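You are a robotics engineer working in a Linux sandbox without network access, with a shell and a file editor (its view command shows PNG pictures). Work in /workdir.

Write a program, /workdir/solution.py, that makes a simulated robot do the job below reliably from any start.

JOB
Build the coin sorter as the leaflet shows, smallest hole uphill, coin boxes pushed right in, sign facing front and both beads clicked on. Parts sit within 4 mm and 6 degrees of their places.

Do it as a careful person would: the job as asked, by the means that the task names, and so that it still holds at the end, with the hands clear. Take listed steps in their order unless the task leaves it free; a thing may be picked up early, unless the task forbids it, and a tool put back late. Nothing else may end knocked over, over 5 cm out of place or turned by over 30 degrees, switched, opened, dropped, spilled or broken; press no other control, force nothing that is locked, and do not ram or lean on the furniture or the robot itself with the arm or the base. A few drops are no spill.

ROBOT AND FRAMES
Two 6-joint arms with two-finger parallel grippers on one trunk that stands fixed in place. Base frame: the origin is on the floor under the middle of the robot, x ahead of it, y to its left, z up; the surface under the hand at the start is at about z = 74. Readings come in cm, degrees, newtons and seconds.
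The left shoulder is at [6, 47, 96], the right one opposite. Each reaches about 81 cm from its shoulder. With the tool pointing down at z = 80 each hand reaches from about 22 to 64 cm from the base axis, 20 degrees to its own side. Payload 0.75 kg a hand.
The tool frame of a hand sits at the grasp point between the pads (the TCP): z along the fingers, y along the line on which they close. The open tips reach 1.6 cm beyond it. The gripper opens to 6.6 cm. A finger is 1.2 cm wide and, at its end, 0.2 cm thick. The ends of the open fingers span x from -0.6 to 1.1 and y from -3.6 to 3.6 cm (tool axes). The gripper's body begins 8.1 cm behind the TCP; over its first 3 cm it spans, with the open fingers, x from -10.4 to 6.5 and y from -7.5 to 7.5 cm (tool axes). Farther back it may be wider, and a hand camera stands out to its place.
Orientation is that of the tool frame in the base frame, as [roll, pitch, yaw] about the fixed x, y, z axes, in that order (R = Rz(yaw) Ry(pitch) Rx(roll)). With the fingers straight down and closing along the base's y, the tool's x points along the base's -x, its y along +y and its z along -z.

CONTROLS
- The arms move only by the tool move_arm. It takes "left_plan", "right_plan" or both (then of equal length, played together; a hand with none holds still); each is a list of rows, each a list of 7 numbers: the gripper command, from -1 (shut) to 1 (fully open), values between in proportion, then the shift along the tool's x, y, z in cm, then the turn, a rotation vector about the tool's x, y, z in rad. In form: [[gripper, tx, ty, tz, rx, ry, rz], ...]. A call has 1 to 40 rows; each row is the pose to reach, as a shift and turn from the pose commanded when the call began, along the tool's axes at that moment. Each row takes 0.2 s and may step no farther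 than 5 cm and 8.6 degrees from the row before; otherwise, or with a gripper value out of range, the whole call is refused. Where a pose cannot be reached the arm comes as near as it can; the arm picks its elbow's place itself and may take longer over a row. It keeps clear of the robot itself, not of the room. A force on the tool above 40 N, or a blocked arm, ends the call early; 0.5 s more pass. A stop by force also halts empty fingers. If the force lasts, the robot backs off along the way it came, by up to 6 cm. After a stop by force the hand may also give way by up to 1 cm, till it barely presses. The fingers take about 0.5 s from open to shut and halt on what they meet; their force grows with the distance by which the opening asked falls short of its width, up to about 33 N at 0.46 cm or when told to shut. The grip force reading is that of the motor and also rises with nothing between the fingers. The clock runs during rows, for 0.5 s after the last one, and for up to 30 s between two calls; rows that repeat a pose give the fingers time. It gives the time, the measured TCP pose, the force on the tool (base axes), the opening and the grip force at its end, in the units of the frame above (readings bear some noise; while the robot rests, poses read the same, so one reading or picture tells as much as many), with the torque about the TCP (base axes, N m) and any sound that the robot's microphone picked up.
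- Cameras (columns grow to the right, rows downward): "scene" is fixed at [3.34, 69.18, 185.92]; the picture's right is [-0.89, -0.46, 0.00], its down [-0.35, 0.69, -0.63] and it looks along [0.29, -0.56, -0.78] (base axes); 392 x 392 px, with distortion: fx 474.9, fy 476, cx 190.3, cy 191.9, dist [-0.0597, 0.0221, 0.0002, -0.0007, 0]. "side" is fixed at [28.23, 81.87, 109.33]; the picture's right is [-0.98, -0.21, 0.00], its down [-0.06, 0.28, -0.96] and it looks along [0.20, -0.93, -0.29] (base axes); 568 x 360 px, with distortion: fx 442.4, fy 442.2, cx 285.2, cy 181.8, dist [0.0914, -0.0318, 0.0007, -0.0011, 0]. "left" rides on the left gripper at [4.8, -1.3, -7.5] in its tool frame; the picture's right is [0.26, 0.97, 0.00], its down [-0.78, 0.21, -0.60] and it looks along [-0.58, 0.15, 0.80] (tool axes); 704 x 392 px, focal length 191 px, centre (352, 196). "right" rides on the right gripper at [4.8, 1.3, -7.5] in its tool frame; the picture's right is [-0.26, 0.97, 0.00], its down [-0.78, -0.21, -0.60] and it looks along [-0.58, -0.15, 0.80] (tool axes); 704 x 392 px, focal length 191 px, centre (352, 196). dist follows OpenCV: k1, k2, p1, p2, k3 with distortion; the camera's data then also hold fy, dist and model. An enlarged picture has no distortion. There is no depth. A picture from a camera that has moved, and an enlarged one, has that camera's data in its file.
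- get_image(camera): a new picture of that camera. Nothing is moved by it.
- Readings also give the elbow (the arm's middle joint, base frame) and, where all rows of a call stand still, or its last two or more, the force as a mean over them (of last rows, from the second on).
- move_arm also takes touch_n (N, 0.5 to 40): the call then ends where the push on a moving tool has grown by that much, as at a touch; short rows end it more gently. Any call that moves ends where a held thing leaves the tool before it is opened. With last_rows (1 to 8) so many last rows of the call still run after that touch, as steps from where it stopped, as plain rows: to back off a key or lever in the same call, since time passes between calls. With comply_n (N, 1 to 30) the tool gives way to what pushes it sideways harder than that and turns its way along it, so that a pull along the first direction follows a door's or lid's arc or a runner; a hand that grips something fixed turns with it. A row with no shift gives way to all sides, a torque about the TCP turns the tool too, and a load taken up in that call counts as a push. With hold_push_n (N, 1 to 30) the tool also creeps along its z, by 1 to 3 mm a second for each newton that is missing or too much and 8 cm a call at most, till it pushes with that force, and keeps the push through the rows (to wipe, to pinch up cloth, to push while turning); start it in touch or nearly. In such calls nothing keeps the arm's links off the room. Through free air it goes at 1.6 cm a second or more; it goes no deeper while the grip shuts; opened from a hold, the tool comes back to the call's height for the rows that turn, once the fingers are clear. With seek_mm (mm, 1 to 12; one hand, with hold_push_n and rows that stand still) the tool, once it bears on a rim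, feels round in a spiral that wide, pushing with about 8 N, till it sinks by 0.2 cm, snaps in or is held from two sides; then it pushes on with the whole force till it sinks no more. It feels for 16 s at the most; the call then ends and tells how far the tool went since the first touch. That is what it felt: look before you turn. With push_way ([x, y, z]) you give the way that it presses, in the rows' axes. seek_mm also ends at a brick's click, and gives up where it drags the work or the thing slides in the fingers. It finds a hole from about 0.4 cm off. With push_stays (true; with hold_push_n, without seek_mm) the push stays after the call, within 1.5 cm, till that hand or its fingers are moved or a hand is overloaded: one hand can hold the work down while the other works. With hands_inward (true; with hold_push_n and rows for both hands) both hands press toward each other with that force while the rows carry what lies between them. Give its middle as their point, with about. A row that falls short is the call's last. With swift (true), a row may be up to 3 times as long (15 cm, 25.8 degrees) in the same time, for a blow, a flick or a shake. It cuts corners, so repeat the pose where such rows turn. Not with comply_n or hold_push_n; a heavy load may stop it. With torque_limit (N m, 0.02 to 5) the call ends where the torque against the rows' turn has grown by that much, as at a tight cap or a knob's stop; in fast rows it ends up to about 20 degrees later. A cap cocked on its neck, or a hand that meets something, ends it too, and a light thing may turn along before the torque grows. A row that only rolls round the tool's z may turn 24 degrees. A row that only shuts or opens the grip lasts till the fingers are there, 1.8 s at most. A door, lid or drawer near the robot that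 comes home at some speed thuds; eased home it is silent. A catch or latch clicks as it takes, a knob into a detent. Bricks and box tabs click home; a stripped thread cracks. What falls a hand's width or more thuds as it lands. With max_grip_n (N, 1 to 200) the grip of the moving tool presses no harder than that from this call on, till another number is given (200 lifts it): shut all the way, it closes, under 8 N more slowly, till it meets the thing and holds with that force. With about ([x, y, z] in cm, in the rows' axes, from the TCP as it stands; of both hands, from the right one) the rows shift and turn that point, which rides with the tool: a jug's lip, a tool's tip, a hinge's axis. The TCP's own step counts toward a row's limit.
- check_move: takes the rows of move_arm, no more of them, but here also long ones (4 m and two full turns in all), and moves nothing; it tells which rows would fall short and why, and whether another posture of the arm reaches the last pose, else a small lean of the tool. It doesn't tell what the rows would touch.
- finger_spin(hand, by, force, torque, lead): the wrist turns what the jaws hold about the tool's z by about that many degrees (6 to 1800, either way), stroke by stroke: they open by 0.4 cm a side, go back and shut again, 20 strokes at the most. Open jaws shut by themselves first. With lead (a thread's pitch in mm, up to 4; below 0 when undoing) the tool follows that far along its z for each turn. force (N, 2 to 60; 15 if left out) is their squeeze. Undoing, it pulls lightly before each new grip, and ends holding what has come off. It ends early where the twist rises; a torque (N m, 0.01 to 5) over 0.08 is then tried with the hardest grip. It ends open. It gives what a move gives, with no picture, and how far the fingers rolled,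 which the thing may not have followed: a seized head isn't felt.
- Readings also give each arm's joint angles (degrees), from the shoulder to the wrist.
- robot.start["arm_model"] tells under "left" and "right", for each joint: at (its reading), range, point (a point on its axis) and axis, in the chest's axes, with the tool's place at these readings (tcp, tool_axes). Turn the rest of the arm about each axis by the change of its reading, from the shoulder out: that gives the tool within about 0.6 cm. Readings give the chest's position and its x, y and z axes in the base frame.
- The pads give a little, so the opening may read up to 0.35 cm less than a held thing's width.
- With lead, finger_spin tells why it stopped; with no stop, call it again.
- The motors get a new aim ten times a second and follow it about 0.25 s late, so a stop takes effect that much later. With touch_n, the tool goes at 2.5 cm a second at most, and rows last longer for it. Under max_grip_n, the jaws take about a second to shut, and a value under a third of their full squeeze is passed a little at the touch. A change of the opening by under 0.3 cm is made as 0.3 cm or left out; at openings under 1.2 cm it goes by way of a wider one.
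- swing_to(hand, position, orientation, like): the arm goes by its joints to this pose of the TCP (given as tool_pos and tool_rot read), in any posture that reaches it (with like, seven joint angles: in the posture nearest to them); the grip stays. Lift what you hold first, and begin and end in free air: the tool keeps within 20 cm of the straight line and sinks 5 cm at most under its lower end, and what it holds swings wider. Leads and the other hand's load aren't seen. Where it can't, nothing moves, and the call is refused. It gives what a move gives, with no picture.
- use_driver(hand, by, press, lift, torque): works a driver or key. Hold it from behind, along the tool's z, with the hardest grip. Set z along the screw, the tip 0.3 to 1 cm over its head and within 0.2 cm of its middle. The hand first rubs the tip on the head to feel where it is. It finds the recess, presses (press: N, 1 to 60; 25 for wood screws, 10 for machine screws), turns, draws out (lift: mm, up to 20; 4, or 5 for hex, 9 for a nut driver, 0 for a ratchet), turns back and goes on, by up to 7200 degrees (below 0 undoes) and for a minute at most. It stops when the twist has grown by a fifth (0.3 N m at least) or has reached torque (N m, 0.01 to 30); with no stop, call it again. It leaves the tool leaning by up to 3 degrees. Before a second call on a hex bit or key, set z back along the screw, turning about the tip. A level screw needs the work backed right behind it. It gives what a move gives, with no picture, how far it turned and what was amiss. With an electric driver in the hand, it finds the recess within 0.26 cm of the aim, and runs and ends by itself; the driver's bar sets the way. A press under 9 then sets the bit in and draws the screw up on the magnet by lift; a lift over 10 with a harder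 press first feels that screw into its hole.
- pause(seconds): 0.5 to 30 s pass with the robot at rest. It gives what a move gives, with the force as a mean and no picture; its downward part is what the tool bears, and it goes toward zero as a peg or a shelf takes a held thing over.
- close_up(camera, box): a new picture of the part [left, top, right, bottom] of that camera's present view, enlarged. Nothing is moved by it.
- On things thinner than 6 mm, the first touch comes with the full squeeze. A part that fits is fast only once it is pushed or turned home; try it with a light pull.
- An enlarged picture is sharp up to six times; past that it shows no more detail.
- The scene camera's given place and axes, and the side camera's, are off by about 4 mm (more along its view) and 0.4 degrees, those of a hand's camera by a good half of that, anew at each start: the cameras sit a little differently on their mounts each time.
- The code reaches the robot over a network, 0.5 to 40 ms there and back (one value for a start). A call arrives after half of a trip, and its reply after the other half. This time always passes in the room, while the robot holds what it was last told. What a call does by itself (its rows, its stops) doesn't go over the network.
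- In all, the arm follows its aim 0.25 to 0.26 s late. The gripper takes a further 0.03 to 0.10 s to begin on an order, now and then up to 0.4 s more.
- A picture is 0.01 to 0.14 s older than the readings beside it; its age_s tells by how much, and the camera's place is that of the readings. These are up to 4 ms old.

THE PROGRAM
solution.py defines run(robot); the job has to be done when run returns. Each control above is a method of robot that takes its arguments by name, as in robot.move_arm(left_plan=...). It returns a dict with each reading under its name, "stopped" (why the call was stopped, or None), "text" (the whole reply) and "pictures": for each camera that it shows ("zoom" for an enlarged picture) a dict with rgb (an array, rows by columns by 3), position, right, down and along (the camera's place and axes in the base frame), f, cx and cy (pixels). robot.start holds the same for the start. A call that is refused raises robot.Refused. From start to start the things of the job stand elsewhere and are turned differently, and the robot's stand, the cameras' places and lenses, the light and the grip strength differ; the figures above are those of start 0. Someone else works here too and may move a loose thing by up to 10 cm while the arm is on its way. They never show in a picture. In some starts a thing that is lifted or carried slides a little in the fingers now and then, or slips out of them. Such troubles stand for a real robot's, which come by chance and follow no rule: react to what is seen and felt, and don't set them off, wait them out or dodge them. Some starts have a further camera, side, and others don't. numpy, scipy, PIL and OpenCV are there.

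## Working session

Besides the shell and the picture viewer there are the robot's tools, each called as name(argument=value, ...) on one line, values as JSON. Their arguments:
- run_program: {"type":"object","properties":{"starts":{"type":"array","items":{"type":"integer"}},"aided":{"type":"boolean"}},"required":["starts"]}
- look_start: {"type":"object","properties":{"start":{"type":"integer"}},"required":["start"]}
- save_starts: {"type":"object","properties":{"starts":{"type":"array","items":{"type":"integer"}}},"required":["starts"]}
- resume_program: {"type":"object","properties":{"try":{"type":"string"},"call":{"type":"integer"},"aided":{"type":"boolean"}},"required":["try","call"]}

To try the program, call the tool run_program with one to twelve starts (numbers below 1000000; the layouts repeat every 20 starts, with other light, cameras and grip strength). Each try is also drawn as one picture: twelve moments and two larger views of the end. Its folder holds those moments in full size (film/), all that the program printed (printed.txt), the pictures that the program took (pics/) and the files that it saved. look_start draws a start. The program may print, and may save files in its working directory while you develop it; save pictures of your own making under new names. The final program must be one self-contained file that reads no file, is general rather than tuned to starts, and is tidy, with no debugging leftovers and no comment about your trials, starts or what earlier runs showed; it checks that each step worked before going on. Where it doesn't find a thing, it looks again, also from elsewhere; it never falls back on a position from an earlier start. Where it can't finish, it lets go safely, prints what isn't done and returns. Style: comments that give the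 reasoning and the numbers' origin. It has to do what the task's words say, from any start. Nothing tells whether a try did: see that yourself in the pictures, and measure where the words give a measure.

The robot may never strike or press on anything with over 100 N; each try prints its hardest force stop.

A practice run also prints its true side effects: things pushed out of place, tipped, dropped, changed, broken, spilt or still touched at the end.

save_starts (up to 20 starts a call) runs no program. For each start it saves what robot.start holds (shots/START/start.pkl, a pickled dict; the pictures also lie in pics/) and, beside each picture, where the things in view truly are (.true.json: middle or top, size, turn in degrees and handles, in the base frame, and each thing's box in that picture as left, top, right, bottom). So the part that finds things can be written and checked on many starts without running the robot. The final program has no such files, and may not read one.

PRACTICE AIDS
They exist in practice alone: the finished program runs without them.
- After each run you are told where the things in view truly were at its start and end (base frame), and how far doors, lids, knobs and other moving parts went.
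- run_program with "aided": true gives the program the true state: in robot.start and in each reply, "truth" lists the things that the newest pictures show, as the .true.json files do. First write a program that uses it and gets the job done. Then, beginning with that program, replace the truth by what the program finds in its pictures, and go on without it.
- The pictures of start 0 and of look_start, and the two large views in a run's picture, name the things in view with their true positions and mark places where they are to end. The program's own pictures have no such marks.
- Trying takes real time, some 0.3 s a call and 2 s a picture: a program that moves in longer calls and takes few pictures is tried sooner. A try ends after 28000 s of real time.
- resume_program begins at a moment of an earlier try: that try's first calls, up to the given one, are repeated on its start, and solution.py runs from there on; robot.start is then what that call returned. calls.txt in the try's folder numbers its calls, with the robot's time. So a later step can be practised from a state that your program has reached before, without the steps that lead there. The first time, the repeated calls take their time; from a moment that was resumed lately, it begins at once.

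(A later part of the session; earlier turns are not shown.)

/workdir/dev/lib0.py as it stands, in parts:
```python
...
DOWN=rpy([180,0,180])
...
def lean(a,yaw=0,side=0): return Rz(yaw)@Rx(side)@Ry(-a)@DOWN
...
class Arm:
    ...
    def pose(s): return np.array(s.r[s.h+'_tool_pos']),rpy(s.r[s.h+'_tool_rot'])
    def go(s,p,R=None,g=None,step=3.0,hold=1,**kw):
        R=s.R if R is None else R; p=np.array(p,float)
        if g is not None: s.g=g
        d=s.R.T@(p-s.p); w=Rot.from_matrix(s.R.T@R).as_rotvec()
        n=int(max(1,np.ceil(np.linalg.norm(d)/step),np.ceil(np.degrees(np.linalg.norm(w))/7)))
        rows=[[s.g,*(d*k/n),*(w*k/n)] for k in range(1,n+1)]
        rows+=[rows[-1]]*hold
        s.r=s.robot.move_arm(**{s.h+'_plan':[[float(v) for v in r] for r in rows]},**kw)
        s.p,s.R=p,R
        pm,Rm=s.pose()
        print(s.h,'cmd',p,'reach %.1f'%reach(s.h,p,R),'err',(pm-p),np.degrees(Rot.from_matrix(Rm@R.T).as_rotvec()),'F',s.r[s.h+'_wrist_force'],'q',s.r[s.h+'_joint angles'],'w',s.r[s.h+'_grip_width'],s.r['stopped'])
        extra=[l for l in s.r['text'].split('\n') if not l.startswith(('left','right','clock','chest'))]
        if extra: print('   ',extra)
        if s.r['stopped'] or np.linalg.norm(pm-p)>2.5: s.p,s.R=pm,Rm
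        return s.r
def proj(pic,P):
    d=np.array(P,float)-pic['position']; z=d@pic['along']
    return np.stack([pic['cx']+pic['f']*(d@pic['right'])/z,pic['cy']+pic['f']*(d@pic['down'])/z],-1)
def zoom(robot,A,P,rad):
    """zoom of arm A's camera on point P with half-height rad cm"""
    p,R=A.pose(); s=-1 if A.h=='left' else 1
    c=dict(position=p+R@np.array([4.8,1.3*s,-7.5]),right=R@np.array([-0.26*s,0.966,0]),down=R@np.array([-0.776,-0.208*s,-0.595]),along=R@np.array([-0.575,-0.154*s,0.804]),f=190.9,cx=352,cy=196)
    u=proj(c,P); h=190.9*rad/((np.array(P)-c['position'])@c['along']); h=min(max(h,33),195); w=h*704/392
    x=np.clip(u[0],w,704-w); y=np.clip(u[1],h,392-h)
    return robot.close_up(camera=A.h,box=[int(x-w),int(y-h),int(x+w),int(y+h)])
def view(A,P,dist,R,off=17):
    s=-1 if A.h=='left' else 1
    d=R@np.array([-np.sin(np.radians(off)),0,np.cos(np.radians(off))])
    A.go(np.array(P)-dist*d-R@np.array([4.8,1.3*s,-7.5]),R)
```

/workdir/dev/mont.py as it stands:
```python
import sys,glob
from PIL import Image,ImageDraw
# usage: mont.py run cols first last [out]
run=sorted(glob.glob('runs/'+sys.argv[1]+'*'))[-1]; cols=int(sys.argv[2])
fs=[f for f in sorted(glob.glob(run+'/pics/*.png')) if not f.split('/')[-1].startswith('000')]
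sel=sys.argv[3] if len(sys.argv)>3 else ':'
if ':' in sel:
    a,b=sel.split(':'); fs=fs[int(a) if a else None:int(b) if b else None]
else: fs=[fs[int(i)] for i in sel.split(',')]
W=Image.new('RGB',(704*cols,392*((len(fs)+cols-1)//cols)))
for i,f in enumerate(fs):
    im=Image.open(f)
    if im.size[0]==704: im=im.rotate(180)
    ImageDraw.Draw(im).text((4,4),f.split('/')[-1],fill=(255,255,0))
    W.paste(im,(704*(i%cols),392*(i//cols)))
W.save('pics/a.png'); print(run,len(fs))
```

View /workdir/pics/a.png

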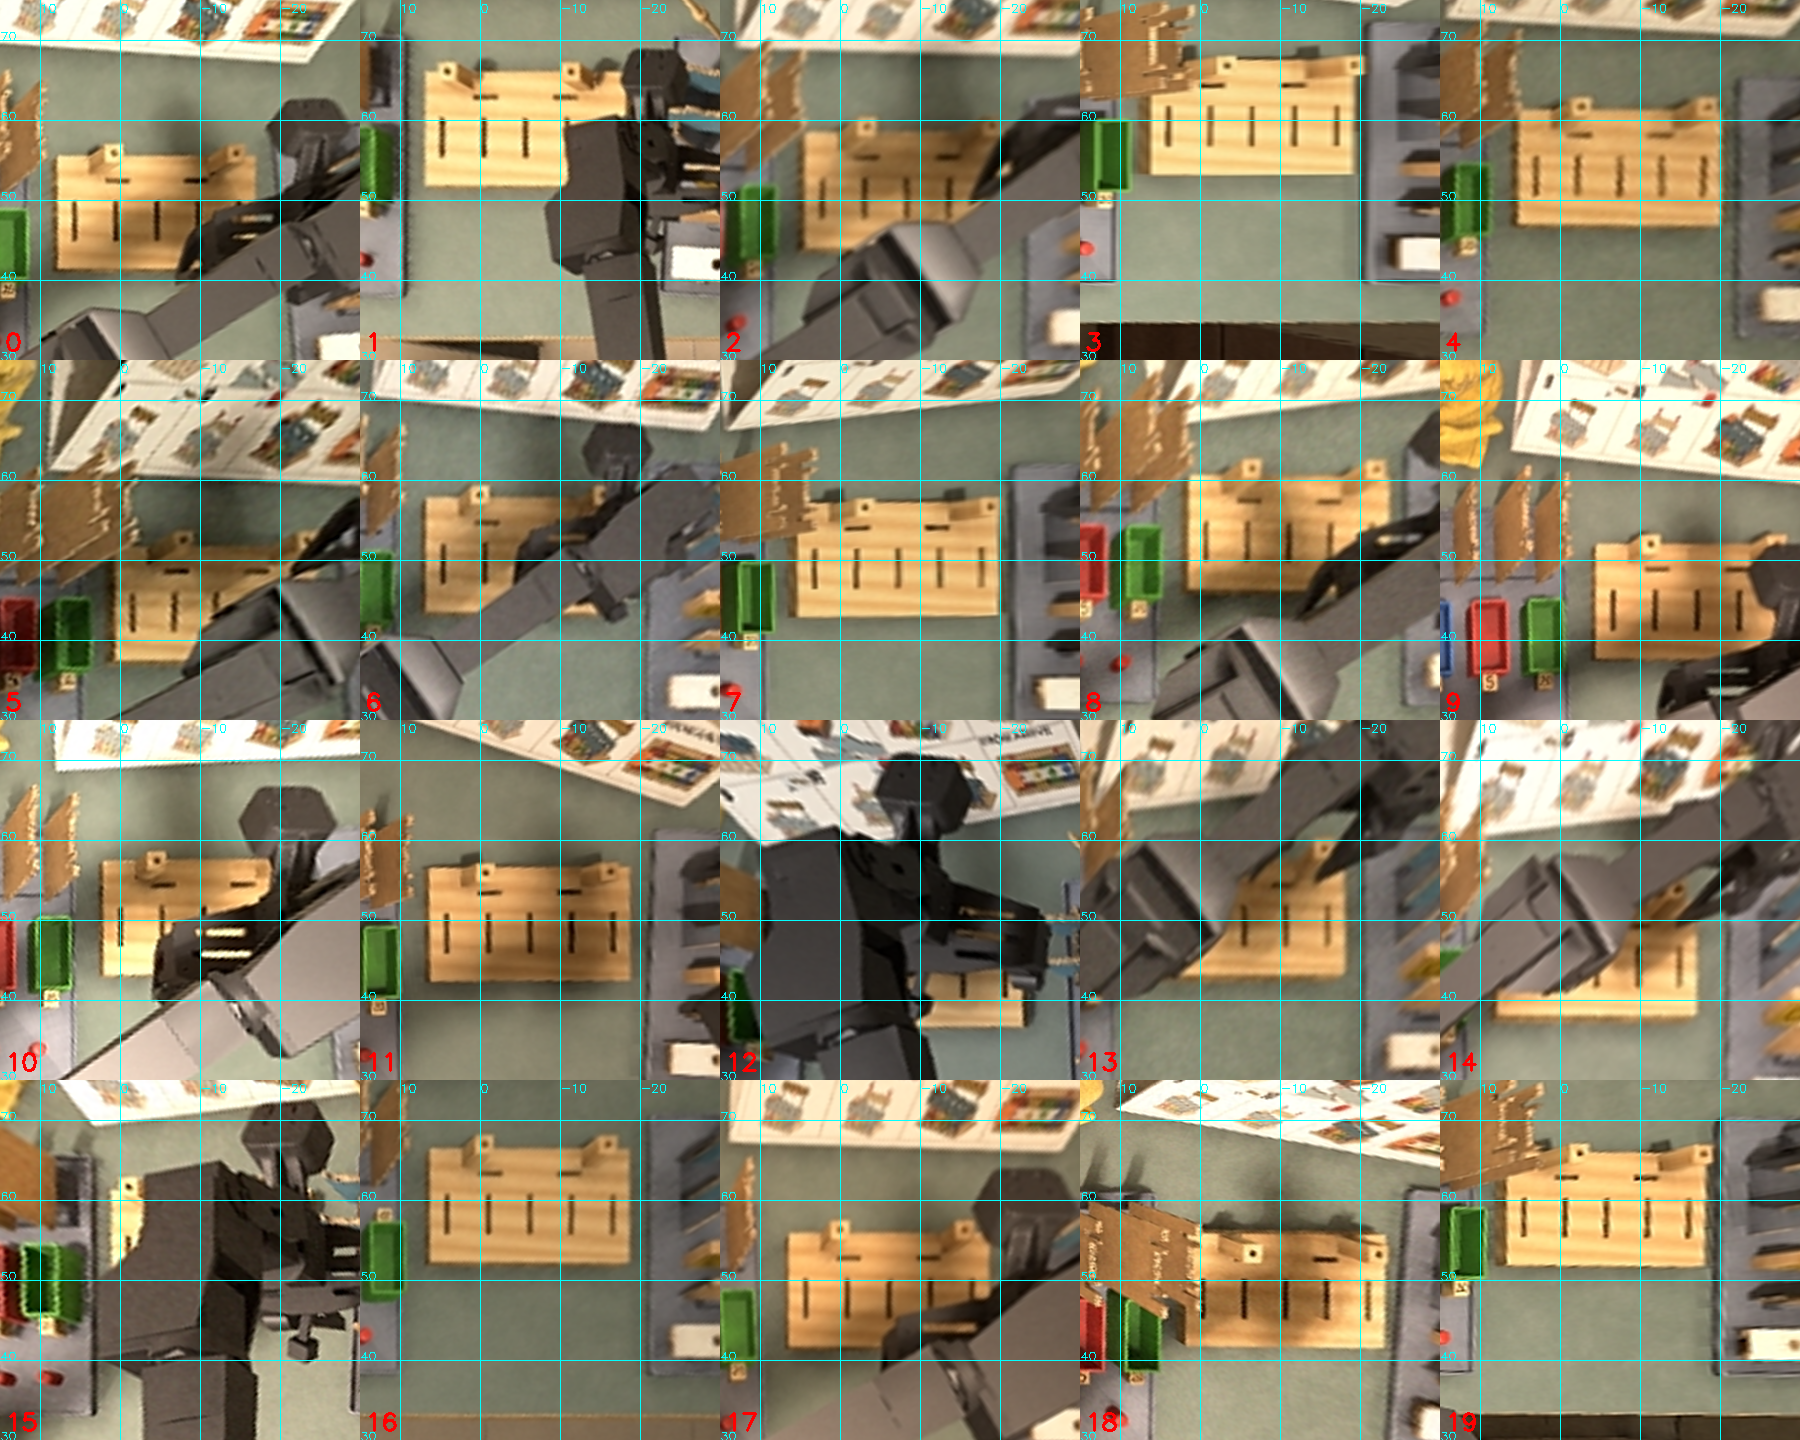

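```bash
cd /workdir; cat dev/lib0.py > solution.py; cat >> solution.py <<'E'
def run(robot):
    L=Arm(robot,'left'); R=Arm(robot,'right')
    L.go([30,25,100],DOWN)
    R.go([35,-15,95],lean(20),g=-1)
    R.go([36,-8,80],lean(20))
    robot.close_up(camera='side',box=[230,150,360,250])
    R.go([36,-8,72],lean(20),step=0.4,touch_n=4)
    p,_=R.pose()
    R.go(p+[0,0,0.5],lean(20))
    robot.close_up(camera='side',box=[230,150,360,250])
    robot.get_image(camera='right')
    for k in range(14):
        R.go(R.p+[0.5,0,0],lean(20),step=0.2)
        if R.r['stopped']: break
    robot.close_up(camera='side',box=[230,150,360,250])
    robot.get_image(camera='right')
    R.go([38,-8,85],lean(20))
    for ax in range(3):
      for d in [0.1]*5+[-0.1]*8:
        R.go(R.p+np.eye(3)[ax]*d)
E
```

```text
(no output)
```

run_program(starts=[0])

```text
start 0: the program ran to its end; ended at 66 s after 64 calls; force stops 0; side effects: none; picture: runs/008_start0/film.png
truly, at the start (base frame, cm): stop wall middle [38.4, -37.7, 77.7], turned -85.0 degrees; upright rib middle [56.0, 18.7, 81.0], turned -90.0 degrees; upright rib middle [56.0, 33.7, 80.5], turned -90.0 degrees; upright rib middle [56.0, 13.7, 80.1], turned -90.0 degrees; upright rib middle [56.0, 23.7, 79.6], turned -90.0 degrees; upright rib middle [56.0, 28.7, 79.6], turned -90.0 degrees; holed ramp middle [32.9, -38.2, 75.6], turned -85.0 degrees; side rail middle [53.7, -36.2, 80.0], turned -85.0 degrees; side rail middle [48.9, -36.7, 80.0], turned -85.0 degrees; coin slot block middle [33.2, 29.7, 75.6], turned 0.0 degrees; coin box middle [43.7, 20.3, 76.1], turned -90.0 degrees; coin box middle [43.7, 33.9, 76.1], turned -90.0 degrees; coin box middle [43.7, 13.5, 76.1], turned -90.0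 degrees; coin box middle [43.7, 27.1, 76.1], turned -90.0 degrees; sign post middle [58.3, -30.8, 84.1], turned -85.0 degrees; sign post middle [59.3, -40.8, 84.1], turned -85.0 degrees
truly, at the end (base frame, cm): stop wall middle [38.4, -37.7, 77.7], turned -85.0 degrees; upright rib middle [56.0, 18.7, 81.0], turned -90.0 degrees; upright rib middle [56.0, 33.7, 80.5], turned -90.0 degrees; upright rib middle [56.0, 13.7, 80.1], turned -90.0 degrees; upright rib middle [56.0, 23.7, 79.6], turned -90.0 degrees; upright rib middle [56.0, 28.7, 79.6], turned -90.0 degrees; holed ramp middle [32.9, -38.2, 75.6], turned -85.0 degrees; side rail middle [53.7, -36.2, 80.0], turned -85.0 degrees; side rail middle [48.9, -36.7, 80.0], turned -85.0 degrees; coin slot block middle [33.2, 29.7, 75.6], turned 0.0 degrees; coin box middle [43.7, 20.3, 76.1], turned -90.0 degrees; coin box middle [43.7, 33.9, 76.1], turned -90.0 degrees; coin box middle [43.7, 13.5, 76.1], turned -90.0 degrees; coin box middle [43.7, 27.1, 76.1], turned -90.0 degrees; sign post middle [58.3, -30.8, 84.1], turned -85.0 degrees; sign post middle [59.3, -40.8, 84.1], turned -85.0 degrees
8.1 85. ] reach 46.8 err [-0.27 -0.08 -0.95] [-1.32  0.99  0.03] F [6.5, 11.7, -2.5] q [57.6, 31.6, 0.0, 89.5, -21.4, 51.6, 69.6] w 0.0 None
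right cmd [37.7 -8.2 85. ] reach 46.7 err [-0.31 -0.1  -0.98] [-1.42  0.99  0.1 ] F [6.6, 11.9, -3.9] q [57.6, 31.5, 0.0, 89.7, -21.4, 51.5, 69.6] w 0.0 None
right cmd [37.7 -8.3 85. ] reach 46.7 err [-0.3  -0.14 -1.03] [-1.42  1.09  0.  ] F [6.9, 12.7, -3.0] q [57.4, 31.4, 0.0, 90.0, -21.4, 51.3, 69.6] w 0.0 None
right cmd [37.7 -8.3 85.1] reach 46.7 err [-0.26 -0.14 -0.99] [-1.32  1.   -0.07] F [6.6, 10.3, -3.1] q [57.4, 31.2, 0.0, 90.1, -21.4, 51.3, 69.6] w 0.0 None
right cmd [37.7 -8.3 85.2] reach 46.7 err [-0.26 -0.15 -1.08] [-1.32  1.   -0.07] F [6.1, 10.5, -3.8] q [57.4, 31.2, 0.0, 90.1, -21.4, 51.3, 69.6] w 0.0 None
right cmd [37.7 -8.3 85.3] reach 46.7 err [-0.25 -0.17 -1.16] [-1.32  1.   -0.07] F [6.1, 9.7, -3.4] q [57.4, 31.1, 0.0, 90.1, -21.4, 51.3, 69.5] w 0.0 None
right cmd [37.7 -8.3 85.4] reach 46.7 err [-0.25 -0.18 -1.22] [-1.23  1.   -0.03] F [3.5, 6.4, -5.3] q [57.4, 31.1, 0.0, 90.1, -21.4, 51.3, 69.5] w 0.0 None
right cmd [37.7 -8.3 85.5] reach 46.7 err [-0.25 -0.18 -1.24] [-1.32  0.99  0.03] F [2.2, 5.5, -5.1] q [57.4, 31.0, 0.0, 90.1, -21.4, 51.4, 69.4] w 0.0 None
right cmd [37.7 -8.3 85.4] reach 46.7 err [-0.24 -0.18 -1.11] [-1.32  0.99  0.03] F [2.0, 2.2, -5.1] q [57.3, 31.0, 0.0, 90.1, -21.4, 51.5, 69.3] w 0.0 None
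right cmd [37.7 -8.3 85.3] reach 46.7 err [-0.23 -0.18 -0.99] [-1.32  0.89  0.03] F [4.9, 7.0, -3.6] q [57.3, 30.9, 0.0, 90.1, -21.4, 51.5, 69.3] w 0.0 None
right cmd [37.7 -8.3 85.2] reach 46.7 err [-0.23 -0.21 -0.86] [-1.32  0.89  0.03] F [3.9, 8.4, -3.1] q [57.3, 30.9, 0.0, 90.1, -21.4, 51.5, 69.3] w 0.0 None
right cmd [37.7 -8.3 85.1] reach 46.7 err [-0.22 -0.22 -0.74] [-1.23  0.89  0.06] F [4.9, 7.5, -2.8] q [57.3, 30.9, 0.0, 90.1, -21.4, 51.4, 69.3] w 0.0 None
right cmd [37.7 -8.3 85. ] reach 46.7 err [-0.21 -0.19 -0.63] [-1.13  0.9   0.1 ] F [5.0, 7.2, -1.7] q [57.3, 30.9, 0.0, 90.2, -21.4, 51.3, 69.3] w 0.0 None
right cmd [37.7 -8.3 84.9] reach 46.6 err [-0.2  -0.18 -0.55] [-1.04  0.8   0.03] F [5.6, 9.4, -0.9] q [57.3, 30.9, 0.0, 90.3, -21.5, 51.2, 69.5] w 0.0 None
right cmd [37.7 -8.3 84.8] reach 46.6 err [-0.17 -0.11 -0.48] [-0.85  0.7  -0.  ] F [5.3, 7.4, -0.5] q [57.3, 30.8, 0.0, 90.3, -21.6, 50.9, 69.7] w 0.0 None
right cmd [37.7 -8.3 84.7] reach 46.6 err [-0.17 -0.12 -0.39] [-0.85  0.7  -0.  ] F [3.8, 7.9, -0.9] q [57.3, 30.8, 0.0, 90.3, -21.6, 50.9, 69.7] w 0.0 None
```

```bash
cd /workdir; cut -c1-170 runs/008*/printed.txt | sed 's/reach //;s/right cmd//'; python3 dev/mont.py 008 3
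```

```text
left cmd [ 30.  25. 100.] 40.4 err [-0.03 -0.19 -0.31] [ 0.1  0.5 -0.1] F [7.3, -8.0, 1.8] q [42.7, -4.5, 0.0, 107.5, 0.3, 77.5, 42.4] w 6.61 None
 [ 35. -15.  95.] 42.8 err [-0.08 -0.31  0.21] [-0.38 -0.1  -0.44] F [-5.0, -7.2, -0.2] q [55.3, 9.3, 0.0, 101.5, -19.5, 59.4, 64.3] w 0.0 None
 [36. -8. 80.] 45.4 err [ 0.15 -0.34  0.16] [-0.56 -0.2  -0.51] F [-5.4, -8.2, 2.6] q [59.1, 34.2, 0.0, 94.1, -25.5, 44.6, 76.6] w 0.0 None
 [36. -8. 72.] 45.7 err [ 0.26 -0.11  3.66] [-0.37 -0.5  -0.04] F [-1.9, -1.7, -0.4] q [59.2, 39.9, 0.0, 94.0, -28.7, 39.1, 80.4] w 0.0 stopped in row 14 (
    ["stopped in row 14 (right hand): the force on the tool changed by as much as was asked; the commanded pose now lies on the row's line, as far along as the tool got"]
 [36.26 -8.11 76.16] 45.4 err [-0.11 -0.08 -0.51] [-0.57  0.3   0.1 ] F [1.8, 1.7, -3.6] q [59.0, 39.9, 0.0, 93.9, -27.3, 39.5, 79.0] w 0.0 None
 [36.76 -8.11 76.16] 45.7 err [-0.32 -0.16 -0.37] [-0.66  0.5   0.16] F [-3.8, -5.0, -1.6] q [58.6, 39.8, 0.0, 93.5, -26.8, 39.9, 77.9] w 0.0 None
 [37.26 -8.11 76.16] 45.9 err [-0.26 -0.03 -0.05] [-0.28  0.3   0.1 ] F [-4.7, -7.4, 0.5] q [58.1, 39.9, 0.0, 92.7, -26.6, 40.1, 77.3] w 0.0 None
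 [37.76 -8.11 76.16] 46.2 err [-0.14  0.02  0.26] [-0.09  0.1   0.17] F [-4.7, -8.8, 1.7] q [57.5, 39.9, 0.0, 91.9, -26.3, 40.3, 76.3] w 0.0 None
 [38.26 -8.11 76.16] 46.5 err [-0.2   0.11  0.5 ] [0.19 0.   0.17] F [-6.4, -9.0, 2.1] q [57.1, 39.9, 0.0, 91.3, -26.0, 40.4, 75.6] w 0.0 None
 [38.76 -8.11 76.16] 46.7 err [-0.21  0.04  0.45] [0.09 0.   0.13] F [-6.8, -8.7, 3.2] q [56.5, 40.3, 0.0, 90.6, -25.8, 40.6, 74.8] w 0.0 None
 [39.26 -8.11 76.16] 47.0 err [-0.23  0.11  0.49] [ 0.19 -0.    0.07] F [-6.7, -9.6, 3.5] q [56.0, 40.7, 0.0, 89.7, -25.4, 40.8, 74.0] w 0.0 None
 [39.76 -8.11 76.16] 47.3 err [-0.22  0.1   0.47] [ 0.19 -0.    0.07] F [-7.6, -9.6, 2.7] q [55.5, 41.1, 0.0, 88.9, -25.1, 41.0, 73.2] w 0.0 None
 [40.26 -8.11 76.16] 47.6 err [-0.22  0.12  0.43] [0.19 0.   0.17] F [-7.4, -10.1, 2.6] q [55.0, 41.6, 0.0, 88.0, -24.9, 41.2, 72.4] w 0.0 None
 [40.76 -8.11 76.16] 47.9 err [-0.21  0.04  0.43] [ 0.19 -0.    0.07] F [-6.7, -9.8, 3.5] q [54.5, 42.0, 0.0, 87.2, -24.6, 41.4, 71.6] w 0.0 None
 [41.26 -8.11 76.16] 48.2 err [-0.12  0.15  0.49] [0.19 0.   0.17] F [-8.0, -9.4, 2.1] q [54.0, 42.5, 0.0, 86.0, -24.2, 41.9, 70.6] w 0.0 None
 [41.76 -8.11 76.16] 48.5 err [-0.23  0.12  0.53] [0.19 0.   0.17] F [-7.3, -10.3, 2.4] q [53.6, 42.8, 0.0, 85.3, -23.9, 42.2, 69.9] w 0.0 None
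 [42.26 -8.11 76.16] 48.8 err [-0.28  0.02  0.54] [0.09 0.1  0.13] F [-8.3, -9.6, 2.2] q [53.1, 43.2, 0.0, 84.5, -23.6, 42.4, 69.1] w 0.0 None
 [42.76 -8.11 76.16] 49.1 err [-0.53  0.26  0.34] [0.09 0.3  0.23] F [-9.5, -8.7, 2.8] q [52.9, 43.9, 0.0, 83.4, -23.0, 42.8, 68.3] w 0.0 None
 [43.26 -8.11 76.16] 49.4 err [-0.48  0.23  0.37] [0.09 0.3  0.33] F [-10.8, -9.5, 2.2] q [52.4, 44.4, 0.0, 82.3, -22.8, 43.1, 67.4] w 0.0 None
 [38. -8. 85.] 47.1 err [ 0.07 -0.19 -1.05] [-1.13  0.8  -0.  ] F [7.2, 10.1, -5.1] q [57.0, 32.1, 0.0, 88.8, -21.5, 51.2, 69.1] w 0.0 None
 [38.1 -8.  85. ] 47.1 err [-0.11 -0.23 -1.06] [-1.23  0.9  -0.04] F [4.2, 5.3, -5.7] q [57.0, 32.1, 0.0, 88.9, -21.4, 51.4, 69.1] w 0.0 None
 [38.2 -8.  85. ] 47.2 err [-0.22 -0.23 -1.04] [-1.23  0.9  -0.04] F [3.4, 4.8, -4.6] q [57.0, 32.1, 0.0, 88.9, -21.4, 51.4, 69.1] w 0.0 None
 [38.3 -8.  85. ] 47.2 err [-0.33 -0.23 -1.02] [-1.23  0.89  0.16] F [-0.1, 1.0, -5.8] q [57.0, 32.1, 0.0, 88.8, -21.3, 51.4, 68.9] w 0.0 None
 [38.4 -8.  85. ] 47.3 err [-0.39 -0.21 -0.97] [-1.23  0.89  0.16] F [-2.2, -3.4, -5.3] q [56.9, 32.0, 0.0, 88.8, -21.3, 51.5, 68.8] w 0.0 None
 [38.5 -8.  85. ] 47.3 err [-0.37 -0.3  -0.95] [-1.23  0.89  0.06] F [-0.6, -0.4, -5.2] q [56.8, 32.0, 0.0, 88.7, -21.3, 51.5, 68.7] w 0.0 None
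 [38.4 -8.  85. ] 47.3 err [-0.25 -0.29 -0.92] [-1.23  0.89  0.06] F [-0.6, -1.5, -3.2] q [56.8, 32.0, 0.0, 88.7, -21.3, 51.5, 68.7] w 0.0 None
 [38.3 -8.  85. ] 47.2 err [-0.13 -0.27 -0.89] [-1.13  0.9   0.1 ] F [1.6, 2.5, -4.2] q [56.8, 32.0, 0.0, 88.7, -21.3, 51.5, 68.7] w 0.0 None
 [38.2 -8.  85. ] 47.2 err [-0.04 -0.29 -0.9 ] [-1.13  0.9  -0.  ] F [6.9, 10.4, -4.0] q [56.8, 32.0, 0.0, 88.8, -21.3, 51.5, 68.8] w 0.0 None
 [38.1 -8.  85. ] 47.1 err [ 0.02 -0.28 -0.89] [-1.13  0.9  -0.1 ] F [6.0, 8.1, -3.3] q [56.8, 31.9, 0.0, 88.8, -21.3, 51.5, 68.9] w 0.0 None
 [38. -8. 85.] 47.1 err [ 0.03 -0.24 -0.88] [-1.13  0.9  -0.1 ] F [6.2, 9.1, -2.6] q [56.9, 31.9, 0.0, 88.8, -21.3, 51.5, 69.0] w 0.0 None
 [37.9 -8.  85. ] 47.0 err [-0.02 -0.23 -0.92] [-1.13  0.9  -0.1 ] F [7.3, 10.2, -3.3] q [57.1, 31.9, 0.0, 89.0, -21.3, 51.5, 69.2] w 0.0 None
 [37.8 -8.  85. ] 47.0 err [-0.04 -0.27 -1.  ] [-1.23  1.   -0.13] F [7.2, 10.5, -3.3] q [57.2, 31.8, 0.0, 89.2, -21.4, 51.5, 69.4] w 0.0 None
 [37.7 -8.  85. ] 46.9 err [ 0.01 -0.26 -1.01] [-1.23  1.   -0.13] F [7.2, 10.4, -3.0] q [57.2, 31.8, 0.0, 89.2, -21.4, 51.5, 69.4] w 0.0 None
 [37.7 -7.9 85. ] 47.0 err [-0.01 -0.36 -0.99] [-1.23  1.   -0.13] F [5.2, 7.8, -4.2] q [57.3, 31.8, 0.0, 89.3, -21.4, 51.5, 69.4] w 0.0 None
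 [37.7 -7.8 85. ] 47.1 err [-0.06 -0.41 -0.96] [-1.23  1.   -0.03] F [0.5, -1.1, -5.4] q [57.3, 31.8, 0.0, 89.3, -21.4, 51.5, 69.5] w 0.0 None
 [37.7 -7.7 85. ] 47.2 err [-0.14 -0.41 -0.94] [-1.23  0.9  -0.04] F [-1.3, -3.8, -4.4] q [57.5, 31.8, 0.0, 89.2, -21.4, 51.6, 69.5] w 0.0 None
 [37.7 -7.6 85. ] 47.2 err [-0.12 -0.41 -0.81] [-1.13  0.9  -0.  ] F [-0.8, -4.1, -4.8] q [57.5, 31.7, 0.0, 89.0, -21.4, 51.7, 69.5] w 0.0 None
 [37.7 -7.5 85. ] 47.3 err [-0.08 -0.34 -0.59] [-0.94  0.7  -0.04] F [-0.2, -4.2, -3.2] q [57.6, 31.7, 0.0, 88.6, -21.4, 51.8, 69.6] w 0.0 None
 [37.7 -7.6 85. ] 47.2 err [-0.07 -0.23 -0.57] [-0.94  0.7  -0.04] F [1.5, 2.3, -3.0] q [57.6, 31.7, 0.0, 88.6, -21.4, 51.8, 69.6] w 0.0 None
 [37.7 -7.7 85. ] 47.2 err [-0.08 -0.13 -0.57] [-0.94  0.7  -0.04] F [5.8, 9.0, -1.1] q [57.6, 31.7, 0.0, 88.6, -21.4, 51.8, 69.6] w 0.0 None
 [37.7 -7.8 85. ] 47.1 err [-0.08 -0.04 -0.57] [-0.94  0.7  -0.04] F [4.9, 9.0, -1.8] q [57.6, 31.7, 0.0, 88.6, -21.4, 51.8, 69.6] w 0.0 None
 [37.7 -7.9 85. ] 47.0 err [-0.16 -0.07 -0.71] [-1.13  0.8  -0.  ] F [5.9, 9.7, -1.7] q [57.6, 31.7, 0.0, 88.9, -21.4, 51.8, 69.6] w 0.0 None
 [37.7 -8.  85. ] 46.9 err [-0.24 -0.1  -0.88] [-1.23  0.89  0.06] F [6.5, 10.0, -3.0] q [57.6, 31.6, 0.0, 89.3, -21.4, 51.6, 69.6] w 0.0 None
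 [37.7 -8.1 85. ] 46.8 err [-0.27 -0.08 -0.95] [-1.32  0.99  0.03] F [6.5, 11.7, -2.5] q [57.6, 31.6, 0.0, 89.5, -21.4, 51.6, 69.6] w 0.0 None
 [37.7 -8.2 85. ] 46.7 err [-0.31 -0.1  -0.98] [-1.42  0.99  0.1 ] F [6.6, 11.9, -3.9] q [57.6, 31.5, 0.0, 89.7, -21.4, 51.5, 69.6] w 0.0 None
 [37.7 -8.3 85. ] 46.7 err [-0.3  -0.14 -1.03] [-1.42  1.09  0.  ] F [6.9, 12.7, -3.0] q [57.4, 31.4, 0.0, 90.0, -21.4, 51.3, 69.6] w 0.0 None
 [37.7 -8.3 85.1] 46.7 err [-0.26 -0.14 -0.99] [-1.32  1.   -0.07] F [6.6, 10.3, -3.1] q [57.4, 31.2, 0.0, 90.1, -21.4, 51.3, 69.6] w 0.0 None
 [37.7 -8.3 85.2] 46.7 err [-0.26 -0.15 -1.08] [-1.32  1.   -0.07] F [6.1, 10.5, -3.8] q [57.4, 31.2, 0.0, 90.1, -21.4, 51.3, 69.6] w 0.0 None
 [37.7 -8.3 85.3] 46.7 err [-0.25 -0.17 -1.16] [-1.32  1.   -0.07] F [6.1, 9.7, -3.4] q [57.4, 31.1, 0.0, 90.1, -21.4, 51.3, 69.5] w 0.0 None
 [37.7 -8.3 85.4] 46.7 err [-0.25 -0.18 -1.22] [-1.23  1.   -0.03] F [3.5, 6.4, -5.3] q [57.4, 31.1, 0.0, 90.1, -21.4, 51.3, 69.5] w 0.0 None
 [37.7 -8.3 85.5] 46.7 err [-0.25 -0.18 -1.24] [-1.32  0.99  0.03] F [2.2, 5.5, -5.1] q [57.4, 31.0, 0.0, 90.1, -21.4, 51.4, 69.4] w 0.0 None
 [37.7 -8.3 85.4] 46.7 err [-0.24 -0.18 -1.11] [-1.32  0.99  0.03] F [2.0, 2.2, -5.1] q [57.3, 31.0, 0.0, 90.1, -21.4, 51.5, 69.3] w 0.0 None
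 [37.7 -8.3 85.3] 46.7 err [-0.23 -0.18 -0.99] [-1.32  0.89  0.03] F [4.9, 7.0, -3.6] q [57.3, 30.9, 0.0, 90.1, -21.4, 51.5, 69.3] w 0.0 None
 [37.7 -8.3 85.2] 46.7 err [-0.23 -0.21 -0.86] [-1.32  0.89  0.03] F [3.9, 8.4, -3.1] q [57.3, 30.9, 0.0, 90.1, -21.4, 51.5, 69.3] w 0.0 None
 [37.7 -8.3 85.1] 46.7 err [-0.22 -0.22 -0.74] [-1.23  0.89  0.06] F [4.9, 7.5, -2.8] q [57.3, 30.9, 0.0, 90.1, -21.4, 51.4, 69.3] w 0.0 None
 [37.7 -8.3 85. ] 46.7 err [-0.21 -0.19 -0.63] [-1.13  0.9   0.1 ] F [5.0, 7.2, -1.7] q [57.3, 30.9, 0.0, 90.2, -21.4, 51.3, 69.3] w 0.0 None
 [37.7 -8.3 84.9] 46.6 err [-0.2  -0.18 -0.55] [-1.04  0.8   0.03] F [5.6, 9.4, -0.9] q [57.3, 30.9, 0.0, 90.3, -21.5, 51.2, 69.5] w 0.0 None
 [37.7 -8.3 84.8] 46.6 err [-0.17 -0.11 -0.48] [-0.85  0.7  -0.  ] F [5.3, 7.4, -0.5] q [57.3, 30.8, 0.0, 90.3, -21.6, 50.9, 69.7] w 0.0 None
 [37.7 -8.3 84.7] 46.6 err [-0.17 -0.12 -0.39] [-0.85  0.7  -0.  ] F [3.8, 7.9, -0.9] q [57.3, 30.8, 0.0, 90.3, -21.6, 50.9, 69.7] w 0.0 None
runs/008_start0 5
```

View /workdir/pics/a.png

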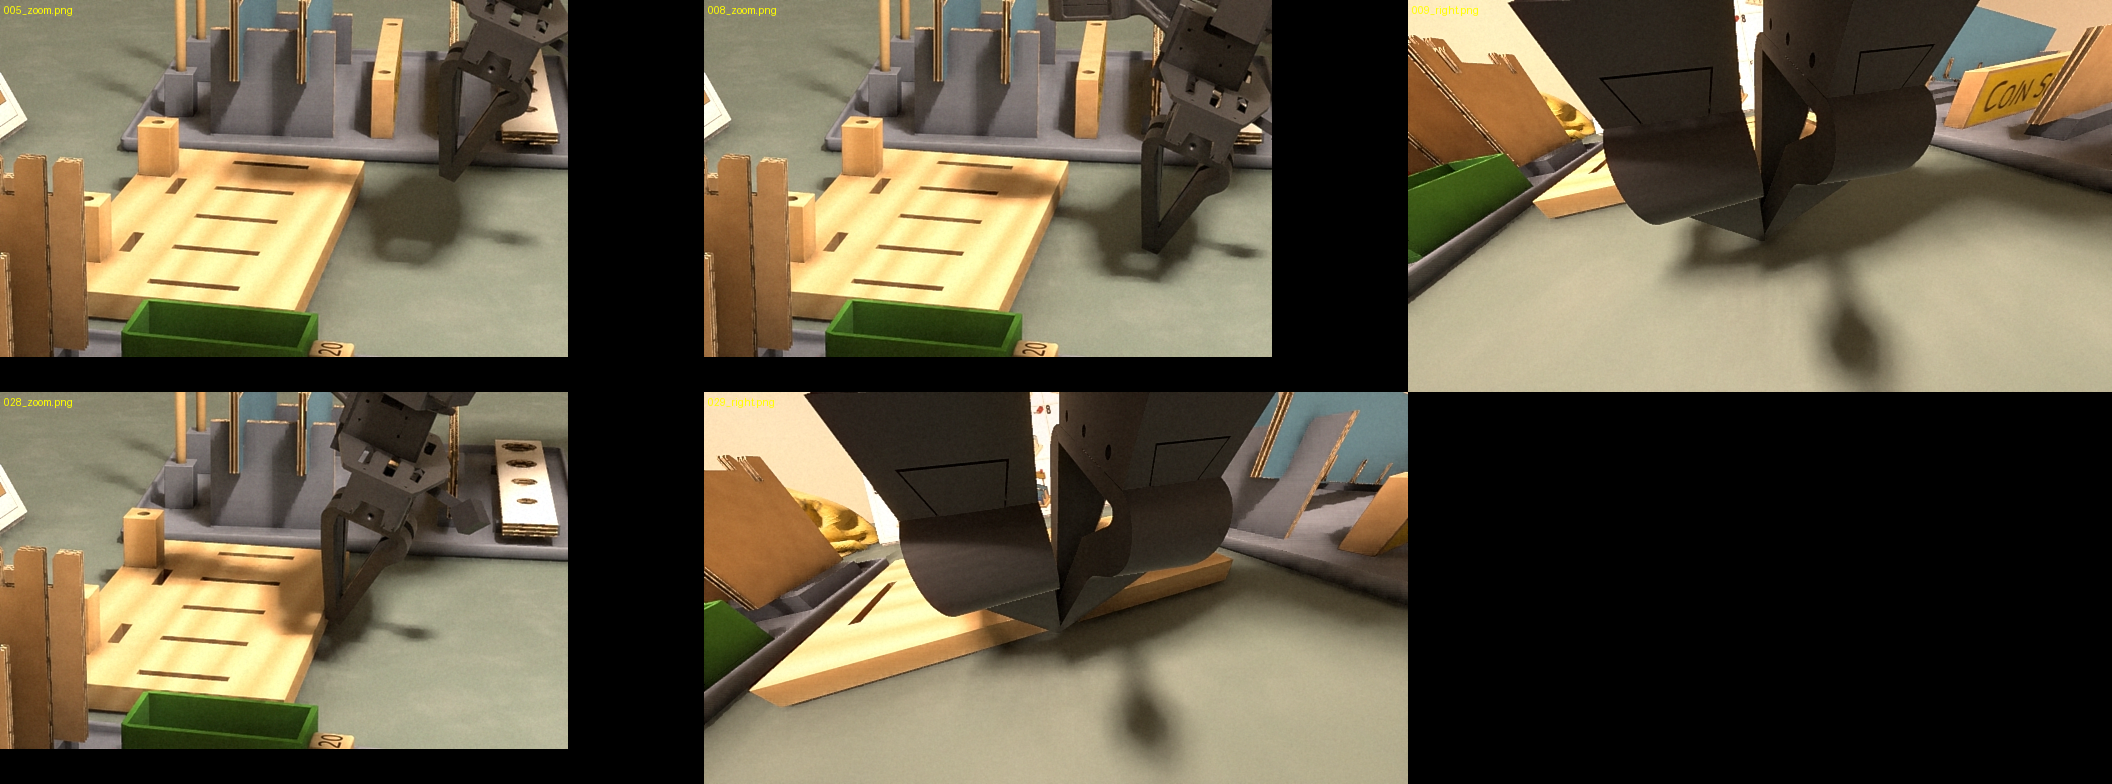

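```bash
cd /workdir
mkdir -p src; cat > src/10_geom.py <<'E'
import cv2
import numpy as np
from scipy.spatial.transform import Rotation

# --------------------------------------------------------------------------------------
# Poses. All lengths are cm; a pose is a 4 x 4 matrix; a twist is (shift, rotation vector).
# --------------------------------------------------------------------------------------

DEG = np.pi / 180
inv = np.linalg.inv
norm = np.linalg.norm


def pose(p=(0, 0, 0), R=None):
    T = np.eye(4)
    T[:3, 3] = p
    if R is not None:
        T[:3, :3] = R
    return T


def shift(x=0.0, y=0.0, z=0.0):
    return pose((x, y, z))


def turn(axis, degrees):
    return from_twist(np.r_[0, 0, 0, np.eye(3)["xyz".index(axis)] * degrees * DEG])


def from_twist(t):
    return pose(t[:3], cv2.Rodrigues(np.array(t[3:], float))[0])


def to_twist(T):
    return np.r_[T[:3, 3], Rotation.from_matrix(T[:3, :3]).as_rotvec()]


def apply(T, points):
    return np.asarray(points, float) @ T[:3, :3].T + T[:3, 3]


def difference(A, B):
    """The shift and turn, both along the outer axes, that take pose B to pose A."""
    return np.r_[A[:3, 3] - B[:3, 3], Rotation.from_matrix(A[:3, :3] @ B[:3, :3].T).as_rotvec()]


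def nudged(T, t):
    """Pose T shifted and turned about its own origin, along the outer axes."""
    return pose(T[:3, 3] + t[:3], from_twist(t)[:3, :3] @ T[:3, :3])


def yaw_of(T):
    return np.arctan2(T[1, 0], T[0, 0]) / DEG


# --------------------------------------------------------------------------------------
# Shapes: flat-faced solids whose edges are looked for in the pictures.
# --------------------------------------------------------------------------------------


class Shape:
    """A solid made of prisms and turned bodies. Each face has a material; each edge knows its two faces."""

    def __init__(self):
        self.points, self.faces, self.edge_list = [], [], []

    def _add_points(self, points):
        first = len(self.points)
        self.points.extend(points)
        return list(range(first, len(self.points)))

    def _add_face(self, loops, material):
        self.faces.append((loops, material))
        return len(self.faces) - 1

    def prism(self, outline, axis, low, high, cap, side, holes=(), inner="dark", seen=True):
        """An outline pulled along an axis; its coordinates are (y, z), (z, x) or (x, y) for axis x, y or z."""
        k = "xyz".index(axis)
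        rings = []
        for n, loop in enumerate([outline, *holes]):
            loop = np.array(loop, float)
            area = np.sum(loop[:, 0] * np.roll(loop[:, 1], -1) - loop[:, 1] * np.roll(loop[:, 0], -1))
            if (area > 0) != (n == 0):
                loop = loop[::-1]
            ends = [self._add_points(np.roll(np.c_[np.full(len(loop), w), loop], k, axis=1)) for w in (low, high)]
            rings.append((loop, *ends))
        bottom = self._add_face([ring[1][::-1] for ring in rings], cap)
        top = self._add_face([ring[2] for ring in rings], cap)
        for n, (loop, lo, hi) in enumerate(rings):
            m = len(loop)
            walls = [self._add_face([[lo[i], lo[(i + 1) % m], hi[(i + 1) % m], hi[i]]], inner if n else side)
                     for i in range(m)]
            if not seen:
                continue
            for i in range(m):
                j = (i + 1) % m
                self.edge_list.append((hi[i], hi[j], top, walls[i], True))
                self.edge_list.append((lo[j], lo[i], bottom, walls[i], True))
                a, b = loop[i] - loop[i - 1], loop[j] - loop[i]
                if n == 0:
                    self.edge_list.append((lo[i], hi[i], walls[i - 1], walls[i], a @ b < 0.7 * norm(a) * norm(b)))
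        return self

    def block(self, x, y, z, cap, side=None, **more):
        return self.prism(rectangle(x, y), "z", z[0], z[1], cap, side or cap, **more)

    def turned(self, profile, material, sides=20):
        """A body of revolution about z from (radius, height) pairs, bottom first. Only its outline is looked for."""
        rings = [self._add_points(np.c_[circle(0, 0, r, sides), np.full(sides, z)]) for r, z in profile]
        bands = [[self._add_face([rings[0][::-1]], material)] * sides]
        for lo, hi in zip(rings, rings[1:]):
            bands.append([self._add_face([[lo[i], lo[(i + 1) % sides], hi[(i + 1) % sides], hi[i]]], material)
                          for i in range(sides)])
        bands.append([self._add_face([rings[-1]], material)] * sides)
        for n, ring in enumerate(rings):
            for i in range(sides):
                self.edge_list.append((ring[(i + 1) % sides], ring[i], bands[n][i], bands[n + 1][i], False))
                if n + 1 < len(rings):
                    self.edge_list.append((ring[i], rings[n + 1][i], bands[n + 1][i - 1], bands[n + 1][i], False))
        return self

    def done(self):
        self.points = np.array(self.points)
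        edges = np.array(self.edge_list, int).reshape(-1, 5)
        self.edge_ends, self.edge_faces, self.edge_sharp = edges[:, :2], edges[:, 2:4], edges[:, 4] > 0
        normals = []
        for loops, _ in self.faces:
            p = self.points[loops[0]]
            n = np.cross(p, np.roll(p, -1, axis=0)).sum(0)
            normals.append(n / max(norm(n), 1e-9))
        self.normals = np.array(normals)
        self.anchors = np.array([self.points[loops[0][0]] for loops, _ in self.faces])
        self.materials = [material for _, material in self.faces]
        self.middle = (self.points.min(0) + self.points.max(0)) / 2
        return self


def rectangle(u, v):
    return [(u[0], v[0]), (u[1], v[0]), (u[1], v[1]), (u[0], v[1])]


def circle(u, v, radius, sides=20):
    a = np.arange(sides) * 2 * np.pi / sides
    return np.c_[u + radius * np.cos(a), v + radius * np.sin(a)]


def around(middle, size):
    return middle - size / 2, middle + size / 2
E
cat > dev/view0.py <<'E'
import json,glob,sys
exec(open('/workdir/src/10_geom.py').read())
np.set_printoptions(precision=3,suppress=True,linewidth=170)
class Pic:
    def __init__(s,f):
        d=json.load(open(f[:-4]+'.json')); s.rgb=cv2.imread(f)[...,::-1].copy(); s.name=f
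        R=np.array([d['right'],d['down'],d['along']]).T; u,_,v=np.linalg.svd(R)
        s.T=pose(d['position'],u@v); s.f=d['f']; s.c=np.array([d['cx'],d['cy']]); s.h,s.w=s.rgb.shape[:2]
    def proj(s,P): return s.c+s.f*P[...,:2]/P[...,2:]
def P_(run,n): return Pic(sorted(glob.glob('/workdir/runs/%03d*/pics/%03d_*.png'%(run,n)))[0])
def show(ims,out='pics/a.png',cols=2):
    h=max(i.shape[0] for i in ims); w=max(i.shape[1] for i in ims)
    W=np.zeros((h*((len(ims)+cols-1)//cols),w*cols,3),np.uint8)
    for k,i in enumerate(ims): W[h*(k//cols):h*(k//cols)+i.shape[0],w*(k%cols):w*(k%cols)+i.shape[1]]=i
    cv2.imwrite('/workdir/'+out,W[...,::-1])
def rectify(pic,T,ur,vr,s=50,grid=1):
    """picture on the xy plane of frame T (world)"""
    U,V=np.meshgrid(np.arange(ur[0],ur[1],1/s),np.arange(vr[1],vr[0],-1/s))
    q=pic.proj(apply(inv(pic.T)@T,np.stack([U,V,0*U],-1))).astype('f4')-0.5
    im=cv2.remap(pic.rgb,q[...,0],q[...,1],cv2.INTER_CUBIC); ov=im.copy()
    for u in range(int(np.ceil(ur[0])),int(ur[1])+1,grid):
        x=int(round((u-ur[0])*s)); cv2.line(ov,(x,0),(x,9999),(0,255,255),1); cv2.putText(im,str(u),(x+2,12),0,.4,(255,255,255))
    for v in range(int(np.ceil(vr[0])),int(vr[1])+1,grid):
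        y=int(round((vr[1]-v)*s)); cv2.line(ov,(0,y),(9999,y),(0,255,255),1); cv2.putText(im,str(v),(2,y-2),0,.4,(255,255,255))
    return cv2.addWeighted(im,.7,ov,.3,0)
E
cat dev/lib0.py > solution.py; cat >> solution.py <<'E'
LOG=[]
def run(robot):
    L=Arm(robot,'left'); R=Arm(robot,'right')
    L.go([30,25,100],DOWN)
    def both(A,P,rad):
        robot.get_image(camera=A.h); zoom(robot,A,P,rad)
    R.go([40,-20,100],lean(20))
    for d,Rr in [(32,lean(25)),(24,lean(30)),(26,lean(30,45)),(26,lean(35,90))]:
        view(R,[49.5,-5,75],d,Rr,off=8); both(R,[49.5,-5,75],10)
    R.go([35,-25,102],lean(10))
    for P,d,Rr,rad in [([33,-38,75.6],28,lean(10),8),([41,-37.5,78],28,lean(35),8),([49,-36.7,80],28,lean(45),8),([54,-36,86],26,lean(55),12)]:
        view(R,P,d,Rr,off=6); both(R,P,rad)
    # fingers against the plain wall / table
    R.go([35,-25,104],lean(10)); R.go([40,-62,92],lean(0))
    for g in (1,0.3,-0.4,-0.8,-1):
        R.go(R.p,g=g,hold=4); robot.get_image(camera='right')
    R.go([35,-45,104],lean(10),g=1)
    L.go([38,8,100],lean(20))
    view(L,[49.5,4,77],30,lean(30,-20),off=8); both(L,[50,3,77],13)
    L.go([45,40,102],lean(20,-50))
    view(L,[56,33.7,81],24,lean(55,-90),off=8); both(L,[56,33.7,81],7)
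    view(L,[56,28.7,83],22,lean(35,-90),off=8); both(L,[56,28.7,83],5)
    L.go([42,35,100],lean(20,-30))
    view(L,[43,24,76],26,lean(20),off=6); both(L,[43,24,76],8)
    view(L,[33,29.7,75.5],16,lean(50),off=6); both(L,[33,29.7,75.5],4)
    view(L,[33,18,75.5],16,lean(50),off=6); both(L,[33,18,75.5],4)
E
sed -i "s/^        print(s.h,'cmd'/        if 0: print(s.h,'cmd'/" solution.py
```

```text
(no output)
```

run_program(starts=[0])

```text
start 0: the program ran to its end; ended at 55 s after 61 calls; force stops 0; side effects: none; picture: runs/009_start0/film.png
truly, at the start (base frame, cm): stop wall middle [38.4, -37.7, 77.7], turned -85.0 degrees; upright rib middle [56.0, 18.7, 81.0], turned -90.0 degrees; upright rib middle [56.0, 33.7, 80.5], turned -90.0 degrees; upright rib middle [56.0, 13.7, 80.1], turned -90.0 degrees; upright rib middle [56.0, 23.7, 79.6], turned -90.0 degrees; upright rib middle [56.0, 28.7, 79.6], turned -90.0 degrees; holed ramp middle [32.9, -38.2, 75.6], turned -85.0 degrees; side rail middle [53.7, -36.2, 80.0], turned -85.0 degrees; side rail middle [48.9, -36.7, 80.0], turned -85.0 degrees; coin slot block middle [33.2, 29.7, 75.6], turned 0.0 degrees; coin box middle [43.7, 20.3, 76.1], turned -90.0 degrees; coin box middle [43.7, 33.9, 76.1], turned -90.0 degrees; coin box middle [43.7, 13.5, 76.1], turned -90.0 degrees; coin box middle [43.7, 27.1, 76.1], turned -90.0 degrees; sign post middle [58.3, -30.8, 84.1], turned -85.0 degrees; sign post middle [59.3, -40.8, 84.1], turned -85.0 degrees
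truly, at the end (base frame, cm): stop wall middle [38.4, -37.7, 77.7], turned -85.0 degrees; upright rib middle [56.0, 18.7, 81.0], turned -90.0 degrees; upright rib middle [56.0, 33.7, 80.5], turned -90.0 degrees; upright rib middle [56.0, 13.7, 80.1], turned -90.0 degrees; upright rib middle [56.0, 23.7, 79.6], turned -90.0 degrees; upright rib middle [56.0, 28.7, 79.6], turned -90.0 degrees; holed ramp middle [32.9, -38.2, 75.6], turned -85.0 degrees; side rail middle [53.7, -36.2, 80.0], turned -85.0 degrees; side rail middle [48.9, -36.7, 80.0], turned -85.0 degrees; coin slot block middle [33.2, 29.7, 75.6], turned 0.0 degrees; coin box middle [43.7, 20.3, 76.1], turned -90.0 degrees; coin box middle [43.7, 33.9, 76.1], turned -90.0 degrees; coin box middle [43.7, 13.5, 76.1], turned -90.0 degrees; coin box middle [43.7, 27.1, 76.1], turned -90.0 degrees; sign post middle [58.3, -30.8, 84.1], turned -85.0 degrees; sign post middle [59.3, -40.8, 84.1], turned -85.0 degrees
```

```bash
cd /workdir; python3 dev/mont.py 009 5; python3 -c "
from PIL import Image
im=Image.open('pics/a.png'); im.resize((im.size[0]*4//7,im.size[1]*4//7),Image.LANCZOS).save('pics/a.png')"; ls runs/009*/pics/*.png | xargs -n1 basename | tr '\n' ' '
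```

```text
runs/009_start0 33
000_left.png 000_right.png 000_scene.png 000_side.png 005_right.png 006_zoom.png 008_right.png 009_zoom.png 011_right.png 012_zoom.png 015_right.png 016_zoom.png 020_right.png 021_zoom.png 023_right.png 024_zoom.png 026_right.png 027_zoom.png 029_right.png 030_zoom.png 036_right.png 038_right.png 040_right.png 043_right.png 045_right.png 050_left.png 051_zoom.png 055_left.png 056_zoom.png 058_left.png 059_zoom.png 063_left.png 064_zoom.png 066_left.png 067_zoom.png 069_left.png 070_zoom.png 
```

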